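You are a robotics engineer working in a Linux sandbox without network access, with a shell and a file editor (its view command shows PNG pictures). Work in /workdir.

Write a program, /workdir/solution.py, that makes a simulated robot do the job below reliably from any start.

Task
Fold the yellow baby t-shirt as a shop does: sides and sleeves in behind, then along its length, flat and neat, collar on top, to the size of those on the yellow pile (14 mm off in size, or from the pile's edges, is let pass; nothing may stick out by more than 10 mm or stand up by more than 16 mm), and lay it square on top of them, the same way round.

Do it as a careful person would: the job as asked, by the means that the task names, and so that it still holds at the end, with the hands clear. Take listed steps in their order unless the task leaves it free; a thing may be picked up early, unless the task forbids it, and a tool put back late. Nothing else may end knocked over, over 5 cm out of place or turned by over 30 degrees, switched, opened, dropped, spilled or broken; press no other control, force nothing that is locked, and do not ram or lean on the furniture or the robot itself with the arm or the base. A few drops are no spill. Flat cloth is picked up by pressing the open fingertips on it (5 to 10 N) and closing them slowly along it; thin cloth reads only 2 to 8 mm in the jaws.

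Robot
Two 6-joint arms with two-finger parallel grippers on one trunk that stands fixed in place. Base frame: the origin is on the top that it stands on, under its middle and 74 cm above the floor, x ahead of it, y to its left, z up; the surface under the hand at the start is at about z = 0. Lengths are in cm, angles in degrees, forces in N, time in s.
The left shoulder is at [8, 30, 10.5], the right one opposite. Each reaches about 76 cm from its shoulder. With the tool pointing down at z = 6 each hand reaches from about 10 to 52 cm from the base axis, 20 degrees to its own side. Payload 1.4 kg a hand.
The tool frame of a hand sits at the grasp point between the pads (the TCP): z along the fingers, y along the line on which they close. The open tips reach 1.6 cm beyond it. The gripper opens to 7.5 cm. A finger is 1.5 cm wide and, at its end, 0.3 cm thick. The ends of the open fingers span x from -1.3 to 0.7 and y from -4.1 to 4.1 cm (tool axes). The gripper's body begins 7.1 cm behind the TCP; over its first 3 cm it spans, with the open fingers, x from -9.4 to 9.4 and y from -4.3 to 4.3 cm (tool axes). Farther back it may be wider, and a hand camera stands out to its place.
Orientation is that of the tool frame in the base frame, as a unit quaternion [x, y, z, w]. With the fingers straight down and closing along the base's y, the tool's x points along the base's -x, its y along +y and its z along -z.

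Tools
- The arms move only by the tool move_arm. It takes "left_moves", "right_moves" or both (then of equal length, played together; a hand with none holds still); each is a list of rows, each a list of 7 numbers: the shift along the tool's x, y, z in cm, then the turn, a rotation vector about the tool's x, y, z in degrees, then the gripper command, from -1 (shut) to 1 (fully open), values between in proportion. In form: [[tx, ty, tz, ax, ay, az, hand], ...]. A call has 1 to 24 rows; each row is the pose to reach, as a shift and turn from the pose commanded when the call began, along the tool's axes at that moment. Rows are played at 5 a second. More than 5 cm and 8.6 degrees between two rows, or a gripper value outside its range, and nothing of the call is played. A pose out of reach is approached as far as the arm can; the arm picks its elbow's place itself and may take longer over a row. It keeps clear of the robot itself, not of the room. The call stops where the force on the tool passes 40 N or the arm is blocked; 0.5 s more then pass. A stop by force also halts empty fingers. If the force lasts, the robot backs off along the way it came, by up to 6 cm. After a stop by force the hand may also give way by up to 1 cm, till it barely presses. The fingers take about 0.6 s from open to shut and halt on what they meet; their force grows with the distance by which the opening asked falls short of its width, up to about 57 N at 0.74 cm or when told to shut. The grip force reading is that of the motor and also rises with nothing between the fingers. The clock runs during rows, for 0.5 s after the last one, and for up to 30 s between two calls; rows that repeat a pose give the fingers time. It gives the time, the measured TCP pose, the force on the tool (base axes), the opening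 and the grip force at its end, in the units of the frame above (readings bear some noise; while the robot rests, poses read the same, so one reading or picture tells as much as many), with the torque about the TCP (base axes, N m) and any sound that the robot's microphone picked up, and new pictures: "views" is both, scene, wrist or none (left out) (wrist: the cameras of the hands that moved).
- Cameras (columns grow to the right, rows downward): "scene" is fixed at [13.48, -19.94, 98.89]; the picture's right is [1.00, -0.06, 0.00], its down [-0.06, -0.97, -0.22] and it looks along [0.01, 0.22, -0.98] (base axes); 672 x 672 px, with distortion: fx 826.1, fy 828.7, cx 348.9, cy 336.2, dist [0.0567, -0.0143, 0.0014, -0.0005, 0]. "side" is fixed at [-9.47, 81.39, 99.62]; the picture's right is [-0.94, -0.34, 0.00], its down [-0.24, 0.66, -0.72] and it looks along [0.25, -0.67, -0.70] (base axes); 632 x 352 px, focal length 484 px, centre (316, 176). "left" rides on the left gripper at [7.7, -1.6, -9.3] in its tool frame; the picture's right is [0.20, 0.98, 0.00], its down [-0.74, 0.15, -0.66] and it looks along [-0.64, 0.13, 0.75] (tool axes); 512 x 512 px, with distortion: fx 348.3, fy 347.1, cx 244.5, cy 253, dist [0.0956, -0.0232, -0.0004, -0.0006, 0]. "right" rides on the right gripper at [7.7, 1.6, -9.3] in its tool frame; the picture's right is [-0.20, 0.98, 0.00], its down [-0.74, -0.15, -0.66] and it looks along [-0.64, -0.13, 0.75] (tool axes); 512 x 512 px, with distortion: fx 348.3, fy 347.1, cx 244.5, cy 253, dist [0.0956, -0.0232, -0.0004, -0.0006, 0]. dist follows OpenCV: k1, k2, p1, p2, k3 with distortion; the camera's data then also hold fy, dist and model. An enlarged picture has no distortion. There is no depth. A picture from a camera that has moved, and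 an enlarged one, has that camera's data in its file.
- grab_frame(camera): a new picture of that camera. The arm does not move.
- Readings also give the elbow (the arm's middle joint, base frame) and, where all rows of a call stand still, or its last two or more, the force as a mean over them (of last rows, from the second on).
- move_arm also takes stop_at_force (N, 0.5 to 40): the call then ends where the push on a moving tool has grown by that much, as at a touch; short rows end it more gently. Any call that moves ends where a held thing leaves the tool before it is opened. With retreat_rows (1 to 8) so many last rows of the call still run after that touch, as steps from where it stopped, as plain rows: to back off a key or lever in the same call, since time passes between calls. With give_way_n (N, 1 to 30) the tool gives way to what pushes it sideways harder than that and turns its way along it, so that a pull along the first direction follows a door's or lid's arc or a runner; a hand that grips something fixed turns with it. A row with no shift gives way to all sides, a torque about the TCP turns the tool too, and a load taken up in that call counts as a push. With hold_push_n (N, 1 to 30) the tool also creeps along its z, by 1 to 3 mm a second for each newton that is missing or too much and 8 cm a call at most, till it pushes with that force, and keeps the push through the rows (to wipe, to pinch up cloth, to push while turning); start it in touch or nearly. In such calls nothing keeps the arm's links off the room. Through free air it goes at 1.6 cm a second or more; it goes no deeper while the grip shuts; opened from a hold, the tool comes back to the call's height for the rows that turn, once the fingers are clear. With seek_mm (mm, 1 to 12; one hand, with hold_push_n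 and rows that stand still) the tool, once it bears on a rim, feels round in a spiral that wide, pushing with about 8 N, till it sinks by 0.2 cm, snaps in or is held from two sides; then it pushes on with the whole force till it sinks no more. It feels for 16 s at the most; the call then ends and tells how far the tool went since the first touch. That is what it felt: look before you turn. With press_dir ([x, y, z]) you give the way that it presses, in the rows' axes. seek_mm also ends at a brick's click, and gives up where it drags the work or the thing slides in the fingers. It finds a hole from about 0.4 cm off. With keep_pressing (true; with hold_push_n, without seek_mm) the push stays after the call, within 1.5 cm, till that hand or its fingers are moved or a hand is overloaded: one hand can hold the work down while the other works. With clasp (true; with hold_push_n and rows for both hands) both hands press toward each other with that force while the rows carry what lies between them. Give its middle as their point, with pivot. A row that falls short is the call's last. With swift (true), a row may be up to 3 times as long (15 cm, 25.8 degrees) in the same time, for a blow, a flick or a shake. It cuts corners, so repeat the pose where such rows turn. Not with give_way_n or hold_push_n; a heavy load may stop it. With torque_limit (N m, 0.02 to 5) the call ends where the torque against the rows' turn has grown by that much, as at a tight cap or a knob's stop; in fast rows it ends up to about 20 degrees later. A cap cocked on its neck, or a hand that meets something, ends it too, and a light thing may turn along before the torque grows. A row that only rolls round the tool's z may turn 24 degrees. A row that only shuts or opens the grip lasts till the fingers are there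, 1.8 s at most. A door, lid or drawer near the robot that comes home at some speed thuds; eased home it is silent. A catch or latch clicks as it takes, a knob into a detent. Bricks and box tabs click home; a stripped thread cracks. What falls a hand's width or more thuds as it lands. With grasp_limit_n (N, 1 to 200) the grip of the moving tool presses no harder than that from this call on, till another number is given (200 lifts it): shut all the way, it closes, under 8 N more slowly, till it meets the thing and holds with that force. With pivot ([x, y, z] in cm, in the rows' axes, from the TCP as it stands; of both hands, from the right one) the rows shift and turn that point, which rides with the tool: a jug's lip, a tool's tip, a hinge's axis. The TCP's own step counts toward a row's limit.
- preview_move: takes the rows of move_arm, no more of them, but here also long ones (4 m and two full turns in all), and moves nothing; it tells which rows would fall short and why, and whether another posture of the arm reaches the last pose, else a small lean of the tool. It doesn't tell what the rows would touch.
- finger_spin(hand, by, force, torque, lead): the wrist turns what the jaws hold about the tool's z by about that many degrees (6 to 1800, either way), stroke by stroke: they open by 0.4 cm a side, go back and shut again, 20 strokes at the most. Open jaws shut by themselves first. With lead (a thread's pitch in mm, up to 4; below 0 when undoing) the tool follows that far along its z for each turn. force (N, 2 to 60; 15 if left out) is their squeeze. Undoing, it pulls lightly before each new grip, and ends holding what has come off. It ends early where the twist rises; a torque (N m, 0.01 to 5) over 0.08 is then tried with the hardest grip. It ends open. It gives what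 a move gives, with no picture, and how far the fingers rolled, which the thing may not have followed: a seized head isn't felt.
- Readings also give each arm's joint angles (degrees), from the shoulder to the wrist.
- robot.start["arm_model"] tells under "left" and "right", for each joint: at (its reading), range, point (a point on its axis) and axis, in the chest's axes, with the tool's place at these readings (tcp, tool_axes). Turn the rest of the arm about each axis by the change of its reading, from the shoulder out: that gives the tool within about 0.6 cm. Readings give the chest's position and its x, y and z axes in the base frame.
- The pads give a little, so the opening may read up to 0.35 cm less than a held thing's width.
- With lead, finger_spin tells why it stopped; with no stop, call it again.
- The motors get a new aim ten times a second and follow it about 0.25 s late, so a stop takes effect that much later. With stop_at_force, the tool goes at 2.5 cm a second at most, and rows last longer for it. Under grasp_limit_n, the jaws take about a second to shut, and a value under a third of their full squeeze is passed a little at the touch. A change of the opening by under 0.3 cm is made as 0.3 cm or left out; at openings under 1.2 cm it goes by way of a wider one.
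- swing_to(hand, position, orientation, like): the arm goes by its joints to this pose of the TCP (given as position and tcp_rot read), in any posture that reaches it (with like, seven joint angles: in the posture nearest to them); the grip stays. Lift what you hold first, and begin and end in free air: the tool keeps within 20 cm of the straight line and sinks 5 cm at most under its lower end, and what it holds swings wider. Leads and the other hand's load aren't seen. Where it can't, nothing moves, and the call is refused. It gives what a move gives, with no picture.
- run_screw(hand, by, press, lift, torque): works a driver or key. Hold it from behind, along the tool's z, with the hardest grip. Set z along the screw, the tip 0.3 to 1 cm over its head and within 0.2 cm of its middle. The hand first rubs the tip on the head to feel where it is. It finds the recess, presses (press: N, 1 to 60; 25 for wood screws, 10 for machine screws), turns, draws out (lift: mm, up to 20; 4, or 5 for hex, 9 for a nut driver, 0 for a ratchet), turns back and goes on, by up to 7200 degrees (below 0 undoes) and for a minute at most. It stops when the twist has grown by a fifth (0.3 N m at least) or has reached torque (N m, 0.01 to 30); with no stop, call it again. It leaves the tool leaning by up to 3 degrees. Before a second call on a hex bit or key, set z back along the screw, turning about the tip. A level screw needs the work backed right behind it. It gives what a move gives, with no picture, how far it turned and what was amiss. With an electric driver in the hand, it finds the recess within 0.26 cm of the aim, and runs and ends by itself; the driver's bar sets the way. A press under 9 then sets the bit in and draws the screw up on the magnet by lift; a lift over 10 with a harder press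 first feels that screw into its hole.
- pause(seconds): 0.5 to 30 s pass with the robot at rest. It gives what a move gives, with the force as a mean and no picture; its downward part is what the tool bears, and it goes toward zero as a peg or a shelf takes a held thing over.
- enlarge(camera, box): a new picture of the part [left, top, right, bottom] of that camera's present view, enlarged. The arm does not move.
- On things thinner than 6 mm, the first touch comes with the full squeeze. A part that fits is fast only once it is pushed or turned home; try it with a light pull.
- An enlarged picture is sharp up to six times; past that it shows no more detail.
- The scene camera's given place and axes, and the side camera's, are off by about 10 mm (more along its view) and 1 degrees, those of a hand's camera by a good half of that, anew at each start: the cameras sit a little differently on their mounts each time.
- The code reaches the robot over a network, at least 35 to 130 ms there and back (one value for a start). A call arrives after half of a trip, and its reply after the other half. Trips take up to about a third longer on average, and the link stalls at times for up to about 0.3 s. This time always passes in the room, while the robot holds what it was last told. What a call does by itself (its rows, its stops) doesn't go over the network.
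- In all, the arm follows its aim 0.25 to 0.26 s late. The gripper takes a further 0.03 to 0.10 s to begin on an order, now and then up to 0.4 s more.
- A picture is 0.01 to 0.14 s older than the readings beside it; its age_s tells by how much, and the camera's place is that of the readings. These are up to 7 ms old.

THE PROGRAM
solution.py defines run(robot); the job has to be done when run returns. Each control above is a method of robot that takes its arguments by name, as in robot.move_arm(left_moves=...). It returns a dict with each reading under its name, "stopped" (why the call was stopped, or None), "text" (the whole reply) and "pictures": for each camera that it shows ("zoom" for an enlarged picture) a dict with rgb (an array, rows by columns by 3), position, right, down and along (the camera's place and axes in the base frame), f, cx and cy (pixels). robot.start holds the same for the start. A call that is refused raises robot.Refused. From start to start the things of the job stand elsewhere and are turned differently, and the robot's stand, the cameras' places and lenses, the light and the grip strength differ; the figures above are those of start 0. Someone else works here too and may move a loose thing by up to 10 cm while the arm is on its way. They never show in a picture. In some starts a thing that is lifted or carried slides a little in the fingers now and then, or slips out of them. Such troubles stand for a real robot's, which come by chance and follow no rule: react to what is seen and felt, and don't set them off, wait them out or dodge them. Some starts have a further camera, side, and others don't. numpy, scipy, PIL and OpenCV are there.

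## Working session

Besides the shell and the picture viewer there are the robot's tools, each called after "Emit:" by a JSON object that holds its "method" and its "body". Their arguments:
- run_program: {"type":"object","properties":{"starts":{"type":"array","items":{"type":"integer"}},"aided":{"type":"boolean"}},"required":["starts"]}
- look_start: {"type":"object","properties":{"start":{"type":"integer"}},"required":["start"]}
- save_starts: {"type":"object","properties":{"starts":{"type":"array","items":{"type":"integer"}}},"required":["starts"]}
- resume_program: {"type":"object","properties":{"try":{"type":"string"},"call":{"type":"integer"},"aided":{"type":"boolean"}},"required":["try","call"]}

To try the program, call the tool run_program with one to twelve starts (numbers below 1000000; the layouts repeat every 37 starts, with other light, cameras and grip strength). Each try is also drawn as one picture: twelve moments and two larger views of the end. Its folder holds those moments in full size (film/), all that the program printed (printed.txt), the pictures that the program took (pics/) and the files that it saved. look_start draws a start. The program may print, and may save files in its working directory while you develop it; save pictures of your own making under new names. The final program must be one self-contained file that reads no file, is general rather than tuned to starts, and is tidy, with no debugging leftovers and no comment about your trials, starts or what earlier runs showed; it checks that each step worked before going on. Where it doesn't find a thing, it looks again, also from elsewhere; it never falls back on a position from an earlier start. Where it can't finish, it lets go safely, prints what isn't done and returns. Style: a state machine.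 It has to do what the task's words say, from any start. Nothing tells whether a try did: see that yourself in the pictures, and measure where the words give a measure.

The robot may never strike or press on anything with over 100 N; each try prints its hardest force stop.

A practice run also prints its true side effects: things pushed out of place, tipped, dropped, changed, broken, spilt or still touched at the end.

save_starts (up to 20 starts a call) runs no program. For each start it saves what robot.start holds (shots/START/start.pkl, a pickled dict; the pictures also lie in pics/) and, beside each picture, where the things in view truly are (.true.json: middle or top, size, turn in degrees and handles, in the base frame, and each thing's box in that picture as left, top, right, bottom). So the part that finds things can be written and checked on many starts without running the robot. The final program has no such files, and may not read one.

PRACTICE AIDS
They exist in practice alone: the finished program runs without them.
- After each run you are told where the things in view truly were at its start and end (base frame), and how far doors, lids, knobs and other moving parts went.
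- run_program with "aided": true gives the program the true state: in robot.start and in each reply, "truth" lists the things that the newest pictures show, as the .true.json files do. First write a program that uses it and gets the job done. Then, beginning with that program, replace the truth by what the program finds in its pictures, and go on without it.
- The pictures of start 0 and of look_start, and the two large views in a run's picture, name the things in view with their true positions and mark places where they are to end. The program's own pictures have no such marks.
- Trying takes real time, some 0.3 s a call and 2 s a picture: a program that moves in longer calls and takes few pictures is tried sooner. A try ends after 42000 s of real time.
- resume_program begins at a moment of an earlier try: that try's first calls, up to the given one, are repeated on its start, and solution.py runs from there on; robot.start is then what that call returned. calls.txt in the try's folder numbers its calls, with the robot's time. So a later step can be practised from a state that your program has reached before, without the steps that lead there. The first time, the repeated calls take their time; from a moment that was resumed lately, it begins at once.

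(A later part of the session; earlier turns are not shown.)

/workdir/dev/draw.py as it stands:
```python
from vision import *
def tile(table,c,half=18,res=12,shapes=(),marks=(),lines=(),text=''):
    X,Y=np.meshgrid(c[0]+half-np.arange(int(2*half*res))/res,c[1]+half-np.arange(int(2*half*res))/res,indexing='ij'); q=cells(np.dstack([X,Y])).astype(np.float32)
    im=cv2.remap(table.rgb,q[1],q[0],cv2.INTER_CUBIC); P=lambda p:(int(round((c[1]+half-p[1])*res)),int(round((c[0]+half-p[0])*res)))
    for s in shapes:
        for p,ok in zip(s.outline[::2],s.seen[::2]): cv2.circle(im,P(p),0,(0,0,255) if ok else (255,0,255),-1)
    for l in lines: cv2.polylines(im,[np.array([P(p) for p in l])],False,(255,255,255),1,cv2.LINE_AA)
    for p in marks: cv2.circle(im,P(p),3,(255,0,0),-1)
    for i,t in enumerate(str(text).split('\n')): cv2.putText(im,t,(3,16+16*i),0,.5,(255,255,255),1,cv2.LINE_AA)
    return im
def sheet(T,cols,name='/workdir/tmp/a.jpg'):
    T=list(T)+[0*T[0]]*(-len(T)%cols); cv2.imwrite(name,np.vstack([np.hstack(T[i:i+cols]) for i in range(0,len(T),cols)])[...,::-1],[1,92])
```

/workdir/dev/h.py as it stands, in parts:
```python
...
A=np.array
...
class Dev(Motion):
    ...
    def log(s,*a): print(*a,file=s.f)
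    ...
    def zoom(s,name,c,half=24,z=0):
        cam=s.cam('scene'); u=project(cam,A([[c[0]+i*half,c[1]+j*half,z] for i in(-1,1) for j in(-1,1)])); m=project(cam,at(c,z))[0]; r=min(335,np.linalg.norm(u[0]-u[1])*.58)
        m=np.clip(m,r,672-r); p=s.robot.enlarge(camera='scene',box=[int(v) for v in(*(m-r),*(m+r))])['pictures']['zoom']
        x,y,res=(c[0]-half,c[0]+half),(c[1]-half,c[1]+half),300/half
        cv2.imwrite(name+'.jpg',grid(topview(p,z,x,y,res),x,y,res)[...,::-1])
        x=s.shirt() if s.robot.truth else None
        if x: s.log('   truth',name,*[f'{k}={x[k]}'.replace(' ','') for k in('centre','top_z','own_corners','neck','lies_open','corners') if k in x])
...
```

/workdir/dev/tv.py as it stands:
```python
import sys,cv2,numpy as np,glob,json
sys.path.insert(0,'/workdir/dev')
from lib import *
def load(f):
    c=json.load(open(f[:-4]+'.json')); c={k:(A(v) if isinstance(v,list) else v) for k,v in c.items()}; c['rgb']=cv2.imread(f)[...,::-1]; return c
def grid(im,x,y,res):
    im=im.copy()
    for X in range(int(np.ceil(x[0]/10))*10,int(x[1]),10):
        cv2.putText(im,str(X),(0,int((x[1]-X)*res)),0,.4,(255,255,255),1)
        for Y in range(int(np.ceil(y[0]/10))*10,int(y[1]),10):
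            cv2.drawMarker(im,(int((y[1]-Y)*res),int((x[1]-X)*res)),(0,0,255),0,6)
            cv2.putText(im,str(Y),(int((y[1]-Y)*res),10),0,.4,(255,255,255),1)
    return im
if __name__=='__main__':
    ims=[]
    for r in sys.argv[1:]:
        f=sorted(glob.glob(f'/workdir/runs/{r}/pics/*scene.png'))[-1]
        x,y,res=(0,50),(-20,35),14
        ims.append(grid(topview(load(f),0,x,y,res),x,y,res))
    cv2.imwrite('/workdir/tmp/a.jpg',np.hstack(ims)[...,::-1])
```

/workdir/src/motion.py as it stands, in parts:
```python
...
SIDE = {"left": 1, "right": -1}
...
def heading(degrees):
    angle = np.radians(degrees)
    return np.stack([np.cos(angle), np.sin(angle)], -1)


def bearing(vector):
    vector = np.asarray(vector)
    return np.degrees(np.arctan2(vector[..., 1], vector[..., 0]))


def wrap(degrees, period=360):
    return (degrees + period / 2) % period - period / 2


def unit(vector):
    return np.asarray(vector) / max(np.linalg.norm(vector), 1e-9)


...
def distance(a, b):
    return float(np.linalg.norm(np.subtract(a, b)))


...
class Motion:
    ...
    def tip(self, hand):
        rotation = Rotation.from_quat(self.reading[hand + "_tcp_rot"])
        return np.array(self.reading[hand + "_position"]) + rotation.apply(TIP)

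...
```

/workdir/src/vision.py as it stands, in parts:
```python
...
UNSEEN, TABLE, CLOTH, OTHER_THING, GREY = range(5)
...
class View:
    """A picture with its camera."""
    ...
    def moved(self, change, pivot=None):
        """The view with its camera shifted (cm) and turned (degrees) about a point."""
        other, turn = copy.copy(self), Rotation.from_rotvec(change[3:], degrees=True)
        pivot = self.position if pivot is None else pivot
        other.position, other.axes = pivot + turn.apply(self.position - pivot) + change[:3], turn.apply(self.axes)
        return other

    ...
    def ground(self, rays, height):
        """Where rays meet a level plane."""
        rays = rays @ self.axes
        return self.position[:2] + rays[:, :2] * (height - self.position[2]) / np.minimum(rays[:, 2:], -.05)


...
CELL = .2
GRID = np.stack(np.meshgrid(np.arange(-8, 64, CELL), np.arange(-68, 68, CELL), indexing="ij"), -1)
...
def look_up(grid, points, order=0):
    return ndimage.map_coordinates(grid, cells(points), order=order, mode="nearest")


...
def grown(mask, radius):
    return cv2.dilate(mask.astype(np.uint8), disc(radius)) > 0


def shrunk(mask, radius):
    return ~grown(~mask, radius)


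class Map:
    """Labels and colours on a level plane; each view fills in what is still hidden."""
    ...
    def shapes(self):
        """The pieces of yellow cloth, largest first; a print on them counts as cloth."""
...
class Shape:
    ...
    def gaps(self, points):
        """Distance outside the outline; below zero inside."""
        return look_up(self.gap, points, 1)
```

View /workdir/tmp/a.jpg

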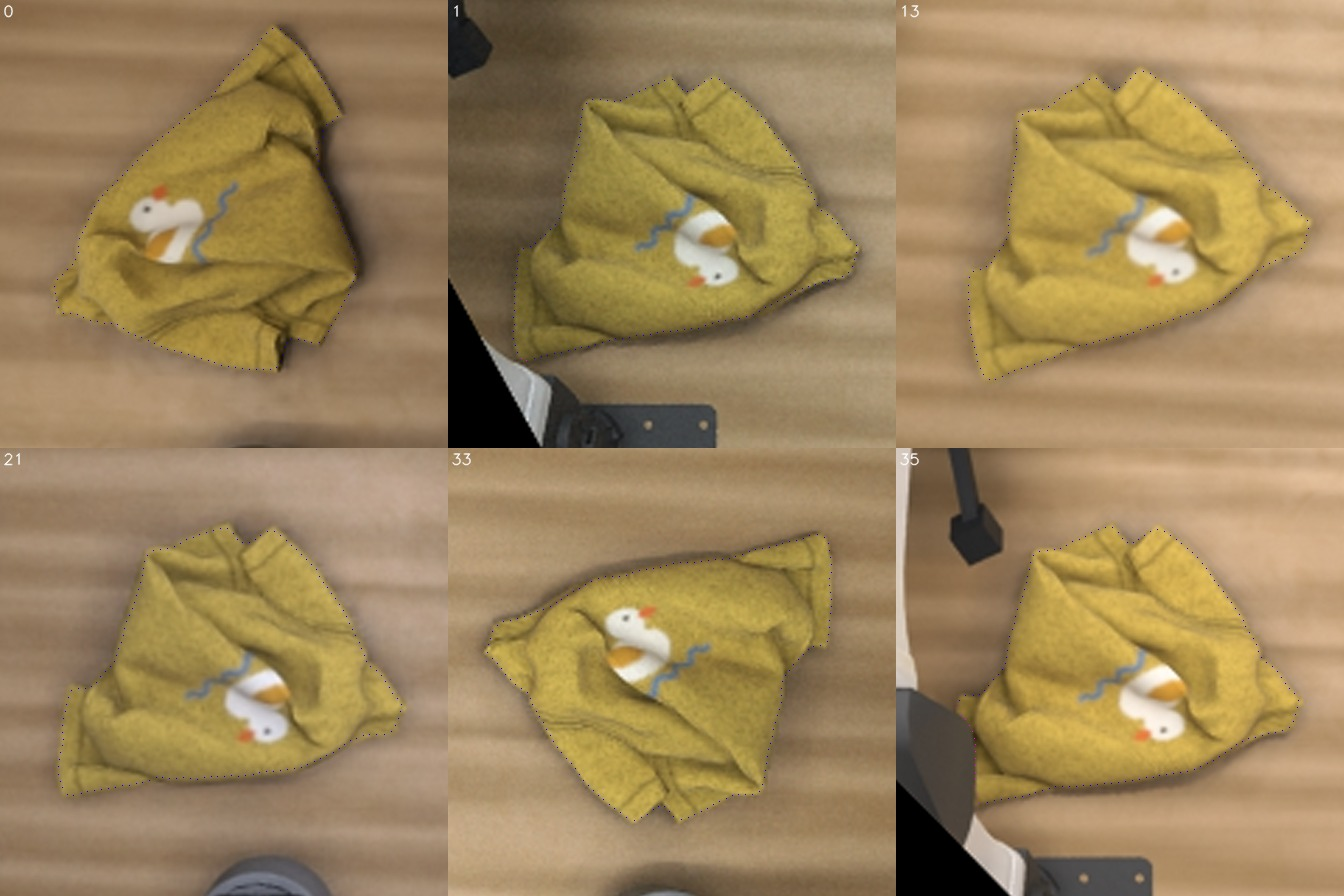

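```bash
cd /workdir && ls runs/016_start0/pics; grep truth runs/016_start0/log.txt; cat >> dev/draw.py <<'E'
import json,glob
def load(png):
    d=json.load(open(png[:-4]+'.json')); d['rgb']=cv2.imread(png)[...,::-1].copy(); return View(d)
E
cat > tmp/tpl.py <<'E'
import sys; sys.path[:0]=['/workdir/src','/workdir/dev']
from h import *; from draw import *
f=sorted(glob.glob('runs/016_start0/pics/*zoom.png'))[-1]; m=Map([load(f)]); sh=m.shapes()[0]
P=cv2.approxPolyDP(sh.outline.astype(np.float32)[:,None],.22,True)[:,0]
hem=[sh.outline[np.argmax(sh.outline@A([1,k]))] for k in(1,-1)]; o=np.mean(hem,0); lat=unit(hem[0]-hem[1]); up=A([-lat[1],lat[0]])
print(distance(*hem),sh.area); print(np.c_[(P-o)@lat,(P-o)@up].round(1).tolist())
sheet([tile(m,sh.centre,22,20,[sh],P)],1)
E
python3 tmp/tpl.py
```

```text
000_left.json
000_left.png
000_right.json
000_right.png
000_scene.json
000_scene.png
000_side.json
000_side.png
011_scene.json
011_scene.png
012_zoom.json
012_zoom.png
023_zoom.json
023_zoom.png
   truth a centre=[24.1,5.4,0.6] top_z=2.5 own_corners=[[37.9,17.7,0.4],[36.1,-7.2,0.6],[18.6,-13.0,1.1],[18.0,20.1,0.1]] neck=[28.4,5.5,0.6] lies_open=0.62 corners=[[15.6,-12.2,0.2],[36.3,-7.6,1.3],[37.9,17.7,0.4],[17.8,23.5,1.6]]
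   truth b centre=[29.7,5.9,0.4] top_z=2.3 own_corners=[[47.2,18.2,0.9],[47.0,-6.3,0.3],[21.3,-13.7,0.5],[21.4,25.2,0.9]] neck=[14.6,6.1,0.2] lies_open=0.95 corners=[[21.9,26.0,0.2],[22.0,-14.5,0.4],[47.1,-6.4,1.2],[47.2,18.2,0.9]]
24.163426055039245 904.4800000000001
[[-20.1, 25.2], [-20.2, 24.4], [-17.0, 19.3], [-16.5, 19.0], [-13.3, 19.4], [-13.0, 18.8], [-12.5, 12.2], [-12.3, 0.5], [-12.1, 0.0], [-9.4, -0.6], [5.8, 0.1], [12.1, 0.0], [12.7, 9.0], [12.9, 19.4], [13.4, 19.8], [15.7, 19.0], [16.5, 19.1], [17.6, 21.1], [20.2, 24.1], [19.6, 25.5], [16.2, 27.7], [13.3, 29.1], [6.8, 30.9], [4.9, 32.8], [-1.1, 32.5], [-3.9, 33.7], [-5.7, 32.3], [-13.4, 29.1]]
```

View /workdir/tmp/a.jpg

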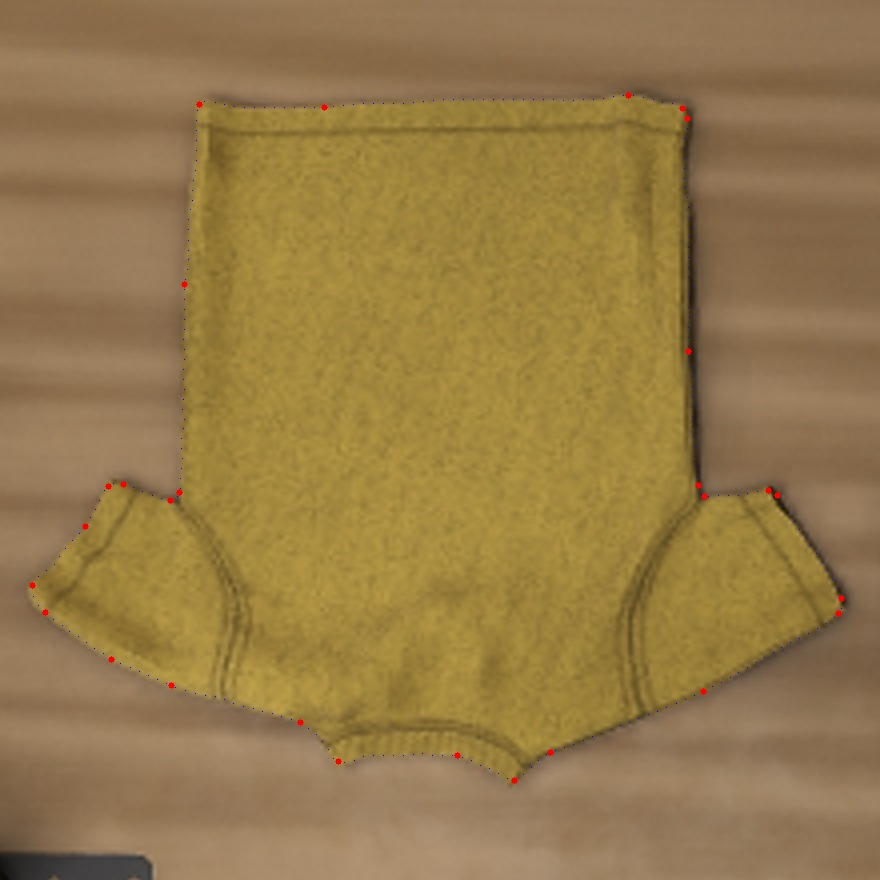

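```bash
cd /workdir && cat >> src/vision.py <<'E'

    def farthest(self, direction):
        return self.outline[np.argmax(self.outline @ direction)]

    def print_centre(self):
        """The middle of the print, if the front of the shirt shows."""
        spots = shrunk(shrunk(self.mask, .4) & (self.map.labels != CLOTH), .2)
        return GRID[spots].mean(0) if spots.sum() * CELL ** 2 > 2 else None

    def straight_run(self, start, step, longest=10):
        """How far the outline goes on straight from one of its points."""
        points = np.take(self.outline, start + step * np.arange(2, 4 * longest + 1), axis=0, mode="wrap")
        for count in range(4, len(points)):
            if np.abs((points[:count] - points[0]) @ heading(bearing(points[count] - points[0]) + 90)).max() > .5:
                break
        return (count + 2) / 4

    def cuffs(self):
        """Corners with a stitch line along a short end and a long straight side: (score, corner, end, side)."""
        ring, shade = self.outline, np.log(self.map.rgb[..., :2].sum(2) + 10.)
        bend = wrap(bearing(np.roll(ring, -6, 0) - ring) - bearing(ring - np.roll(ring, 6, 0)))
        found = []
        for i in np.flatnonzero((bend == ndimage.maximum_filter1d(bend, 11, mode="wrap")) & (bend > 40) & self.seen):
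            for step in (1, -1):
                end, side = (unit(ring[(i + far) % len(ring)] - ring[(i + near) % len(ring)])
                             for near, far in ((2 * step, 9 * step), (-2 * step, -14 * step)))
                inward = heading(bearing(end) + 90 * step)
                depths, runs = np.meshgrid(np.arange(.5, 2.6, .1), np.arange(.4, 2.2, .2))
                valley = 0
                for skew in (-.25, 0, .25):
                    spots = (ring[(i + 2 * step) % len(ring)] + runs[..., None] * end
                             + (depths + skew * (runs - 1.3))[..., None] * inward)
                    profile = look_up(shade, spots, 1)
                    dips = np.minimum(profile[:, :-8], profile[:, 8:]) - profile[:, 4:-4]
                    valley = max(valley, np.percentile(dips, 25, axis=0).max())
                score = ((.2 + min(valley / .06, 1)) * (min(self.straight_run(i, -step), 8) / 8) ** 2
                         * (1 if self.straight_run(i, step) < 9 else .3) * (1 if abs(end @ side) < .6 else .3))
                found.append((score, ring[i], end, side))
        return sorted(found, key=lambda cuff: -cuff[0])


# ---------------------------------------------------------------- fitting outlines

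class Frame:
    """Coordinates on the table: across to the left, and along toward the collar."""

    def __init__(self, origin, angle):
        self.origin, self.angle = np.array(origin, float), float(angle)
        self.up, self.left = heading(angle), heading(angle + 90)

    def point(self, across, along):
        return self.origin + np.multiply.outer(across, self.left) + np.multiply.outer(along, self.up)

    def local(self, points):
        return (np.asarray(points) - self.origin) @ np.array([self.left, self.up]).T

    def side(self, hand):
        """The sign of across on this hand's side."""
        return SIDE[hand] * np.sign(self.left[1])


class Pattern:
    """A symmetric outline, from named edges of its left half that run from the hem to the collar."""

    def __init__(self, *edges):
        points, normals, names = [], [], []
        for name, start, end in edges:
            count = max(2, round(distance(start, end) / .8))
            points += list(np.linspace(start, end, 2 * count + 1)[1::2])
            normals += [heading(bearing(np.subtract(end, start)) - 90)] * count
            names += [name] * count
        self.points, self.normals = (np.vstack([half, np.multiply(half, [-1, 1])]) for half in (points, normals))
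        self.names = np.array(names * 2)

    def misses(self, shape, frame):
        """How far each point of the pattern lies outside the cloth."""
        return shape.gaps(frame.point(*self.points.T))

    def fit(self, shape, angles=np.arange(0, 360, 10), trusted=None):
        """The frame in which the pattern, or its trusted edges, best matches the cloth."""
        use = np.isin(self.names, trusted or self.names)
        points, normals = self.points[use], self.normals[use]
        shifts = np.stack(np.meshgrid(*[np.arange(-12, 12.1, 1.2)] * 2), -1).reshape(-1, 1, 2)
        trials = []
        for angle in angles:
            frame = Frame(shape.centre, angle)
            frame = Frame(frame.point(*-self.points.mean(0)), angle)
            outer, inner = (frame.point(*(points + depth * normals)[::2].T) + shifts for depth in (1, -1))
            miss = np.abs(look_up(shape.gap, outer) - 1) + np.abs(look_up(shape.gap, inner) + 1)
            cost = np.where(look_up(shape.hidden, outer), 2, np.minimum(miss, 4)).mean(1)
            trials.append((cost.min(), *(frame.origin + shifts[np.argmin(cost), 0]), angle))

        def misses(pose):
            spots = Frame(pose[:2], pose[2]).point(*points.T)
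            return np.r_[np.where(look_up(shape.hidden, spots), .6, shape.gaps(spots)), (pose - guess) / 30]

        fits = []
        for _, *guess in sorted(trials)[:3]:
            pose = np.array(guess)
            for scale in (1, .4):
                fit = optimize.least_squares(misses, pose, loss="cauchy", f_scale=scale, x_scale=[1, 1, 4])
                pose = fit.x
            fits.append((fit.cost, *pose))
        _, x, y, angle = min(fits)
        return Frame((x, y), angle)

    def share(self, shape, frame, names=None, side=0, within=1.3):
        """The share of the visible points of some edges that lie on the outline."""
        use = np.isin(self.names, names or self.names) & (side * self.points[:, 0] >= 0)
        use &= ~look_up(shape.hidden, frame.point(*self.points.T))
        return np.mean(np.abs(self.misses(shape, frame)[use]) < within) if use.any() else 0


def register(view, tip, shape, reach, search):
    """Lay a wrist view over a shape: the corrected view, its shift at the fingertips, and how well it fits."""
    height = shape.map.height
    cloth = ndimage.binary_fill_holes(cv2.morphologyEx((view.labels == CLOTH).astype(np.uint8), cv2.MORPH_OPEN,
                                                       np.ones((5, 5), np.uint8)))
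    bare = cv2.erode(((view.labels != GREY) & ~cloth).astype(np.uint8), np.ones((7, 7), np.uint8)) > 0
    edge = cloth & ~ndimage.binary_erosion(cloth, border_value=1) & ndimage.binary_dilation(bare, iterations=7)
    lattice = np.zeros_like(cloth)
    lattice[4::9, 4::9] = True

    def rays_of(mask, every=1):
        pixels = np.argwhere(mask)[::every, ::-1]
        rays = view.rays(pixels) if len(pixels) else np.zeros((0, 3))
        return rays[np.linalg.norm(view.ground(rays, height) - tip[:2], axis=1) < reach]

    edges, inside, outside = rays_of(edge, 3), rays_of(cloth & lattice), rays_of(bare & lattice)
    if len(edges) < 20:
        return view, np.zeros(2), 0
    shifts = np.stack(np.meshgrid(*[np.arange(-search, search + .1, .5)] * 2), -1).reshape(-1, 1, 2)
    cost = .01 * (shifts[:, 0] ** 2).sum(1) / search
    for rays, low, high, sign in ((edges, -1.5, 1.5, 1), (inside, 0, 1.5, 1), (outside, -1.5, 0, 1)):
        if len(rays):
            spots = view.ground(rays, height) + shifts
            miss = np.abs(np.clip(look_up(shape.gap, spots), low, high))
            cost = cost + np.where(look_up(shape.hidden, spots), .4 * (low < 0 < high), miss).mean(1)
    change = np.r_[shifts[np.argmin(cost), 0], 0, 0, 0, 0]
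    guess, spread = change.copy(), np.array([1, 1, .4, 3, 3, 3])
    edges = edges[~look_up(shape.hidden, view.moved(change, tip).ground(edges, height))]
    if len(edges) < 20:
        return view, np.zeros(2), 0
    weights = np.sqrt(40 / len(edges))

    def misses(change):
        return shape.gaps(view.moved(change, tip).ground(edges, height))

    for scale in (.8, .3):
        change = optimize.least_squares(lambda c: np.r_[
            weights * np.sign(misses(c)) * np.sqrt(np.log1p((misses(c) / scale) ** 2)), (c - guess) / spread],
            change, x_scale=spread).x
    return view.moved(change, tip), change[:2], np.mean(np.abs(misses(change)) < .4)
E
cat > tmp/heap.py <<'E'
import sys; sys.path[:0]=['/workdir/src','/workdir/dev']
from h import *; from draw import *
LAY=pickle.load(open('/workdir/tmp/lay.pkl','rb')); T=[]
for s in range(40):
    st=pickle.load(open(f'shots/{s}/start.pkl','rb')); m=Map([View(st['pictures']['scene'])]); S=m.shapes(); L=LAY[s%37]
    sh=min(S,key=lambda x:distance(x.centre,(L['c0']+L['c1'])/2)); C=sh.cuffs()
    T.append(tile(m,sh.centre,16,5.3,[],[c[1] for c in C[:2]],[[c[1],c[1]+4*c[2]] for c in C[:2]],text=f'{s} '+' '.join(f'{c[0]:.1f}' for c in C[:4])))
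sheet(T,8)
E
python3 tmp/heap.py
```

```text
(no output)
```

View /workdir/tmp/a.jpg

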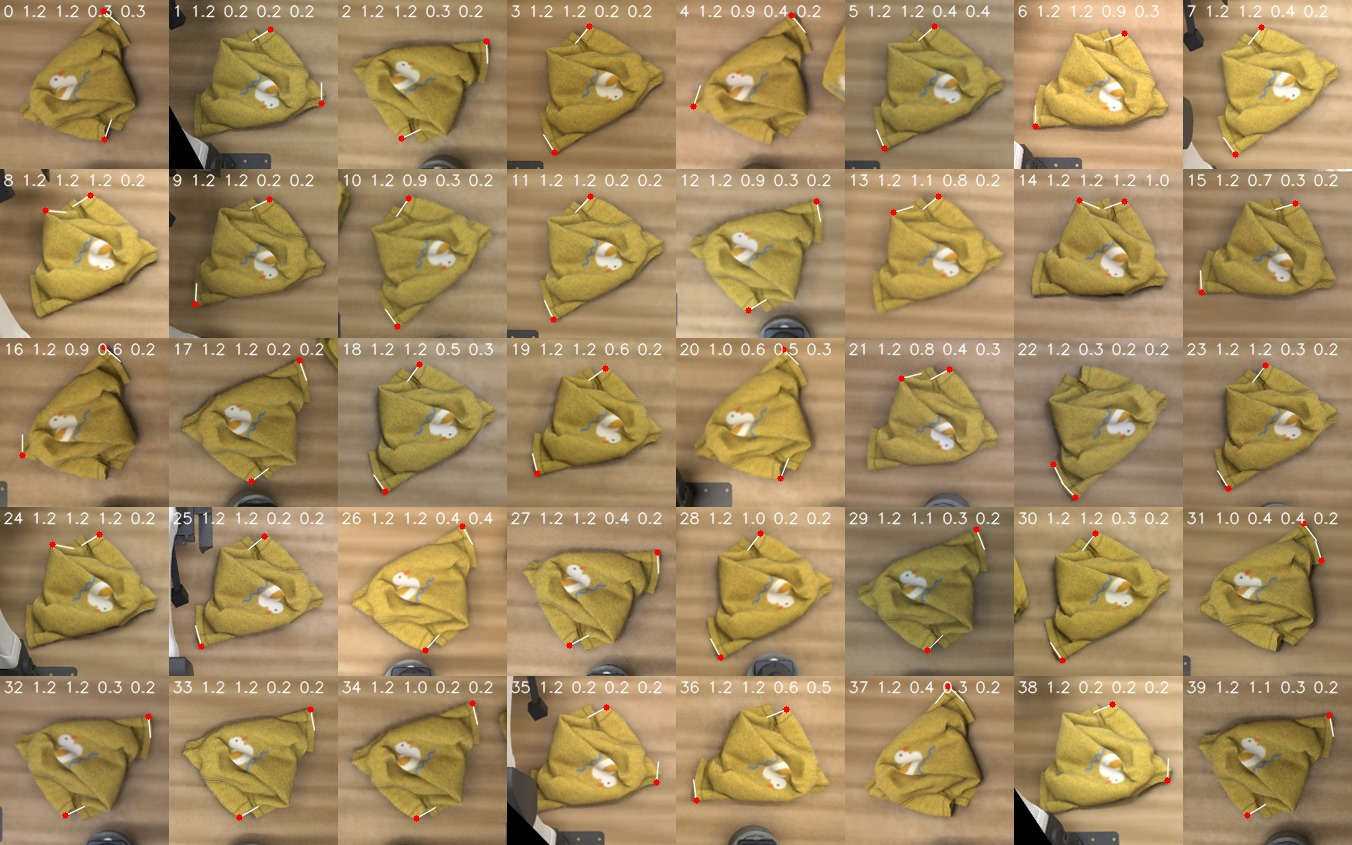

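```bash
cd /workdir && python3 - <<'E'
s=open('src/vision.py').read()
a=s.index('    def print_centre'); b=s.index('    def straight_run')
s=s[:a]+'''    def print_frame(self):
        """Where the print shows, and which way is up by it: the duck sits above blue waves."""
        red, green, blue = np.log(self.map.rgb + 4.).transpose(2, 0, 1)
        spots = shrunk(self.mask, .4) & (green > np.median(green[self.mask]) - .5)
        pale = spots & (green - blue < .45 * np.median((green - blue)[self.mask]))
        white = shrunk(pale & (green > np.median(green[self.mask]) + .08), .2)
        waves = pale & (green < np.median(green[self.mask]) + .05) & (red - green < .04) & ~grown(white, .6)
        if white.sum() * CELL ** 2 < .5:
            return None
        centre = GRID[white].mean(0)
        below = GRID[waves].mean(0) if waves.sum() * CELL ** 2 > .3 else self.centre
        return Frame(centre, bearing(centre - below))

'''+s[b:]
a=s.index('    def cuffs'); 
s=s.replace('''        return sorted(found, key=lambda cuff: -cuff[0])
''','''        return found

    def both_cuffs(self, frame):
        """The likeliest cuff far out on each side of a frame, its left one first."""
        found, pair = self.cuffs(), []
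        for sign in (1, -1):
            widest = (sign * frame.local(self.outline)[:, 0]).max()
            pair.append(max(found, key=lambda c: (c[0] + .1) * np.exp((sign * frame.local(c[1])[0] - widest) / 4)))
        return pair
''')
open('src/vision.py','w').write(s)
E
cat > tmp/heap.py <<'E'
import sys; sys.path[:0]=['/workdir/src','/workdir/dev']
from h import *; from draw import *
LAY=pickle.load(open('/workdir/tmp/lay.pkl','rb')); T=[]
for s in range(40):
    st=pickle.load(open(f'shots/{s}/start.pkl','rb')); m=Map([View(st['pictures']['scene'])]); S=m.shapes(); L=LAY[s%37]
    sh=min(S,key=lambda x:distance(x.centre,(L['c0']+L['c1'])/2)); F=sh.print_frame(); C=sh.both_cuffs(F)
    T.append(tile(m,sh.centre,16,5.3,[],[c[1] for c in C[:2]],[[c[1],c[1]+4*c[2]] for c in C[:2]]+[[F.origin,F.point(0,5)]],text=f'{s} {wrap(F.angle-L["th"]):.0f} '+' '.join(f'{c[0]:.1f}' for c in C[:4])))
sheet(T,8)
E
python3 tmp/heap.py
```

```text
(no output)
```

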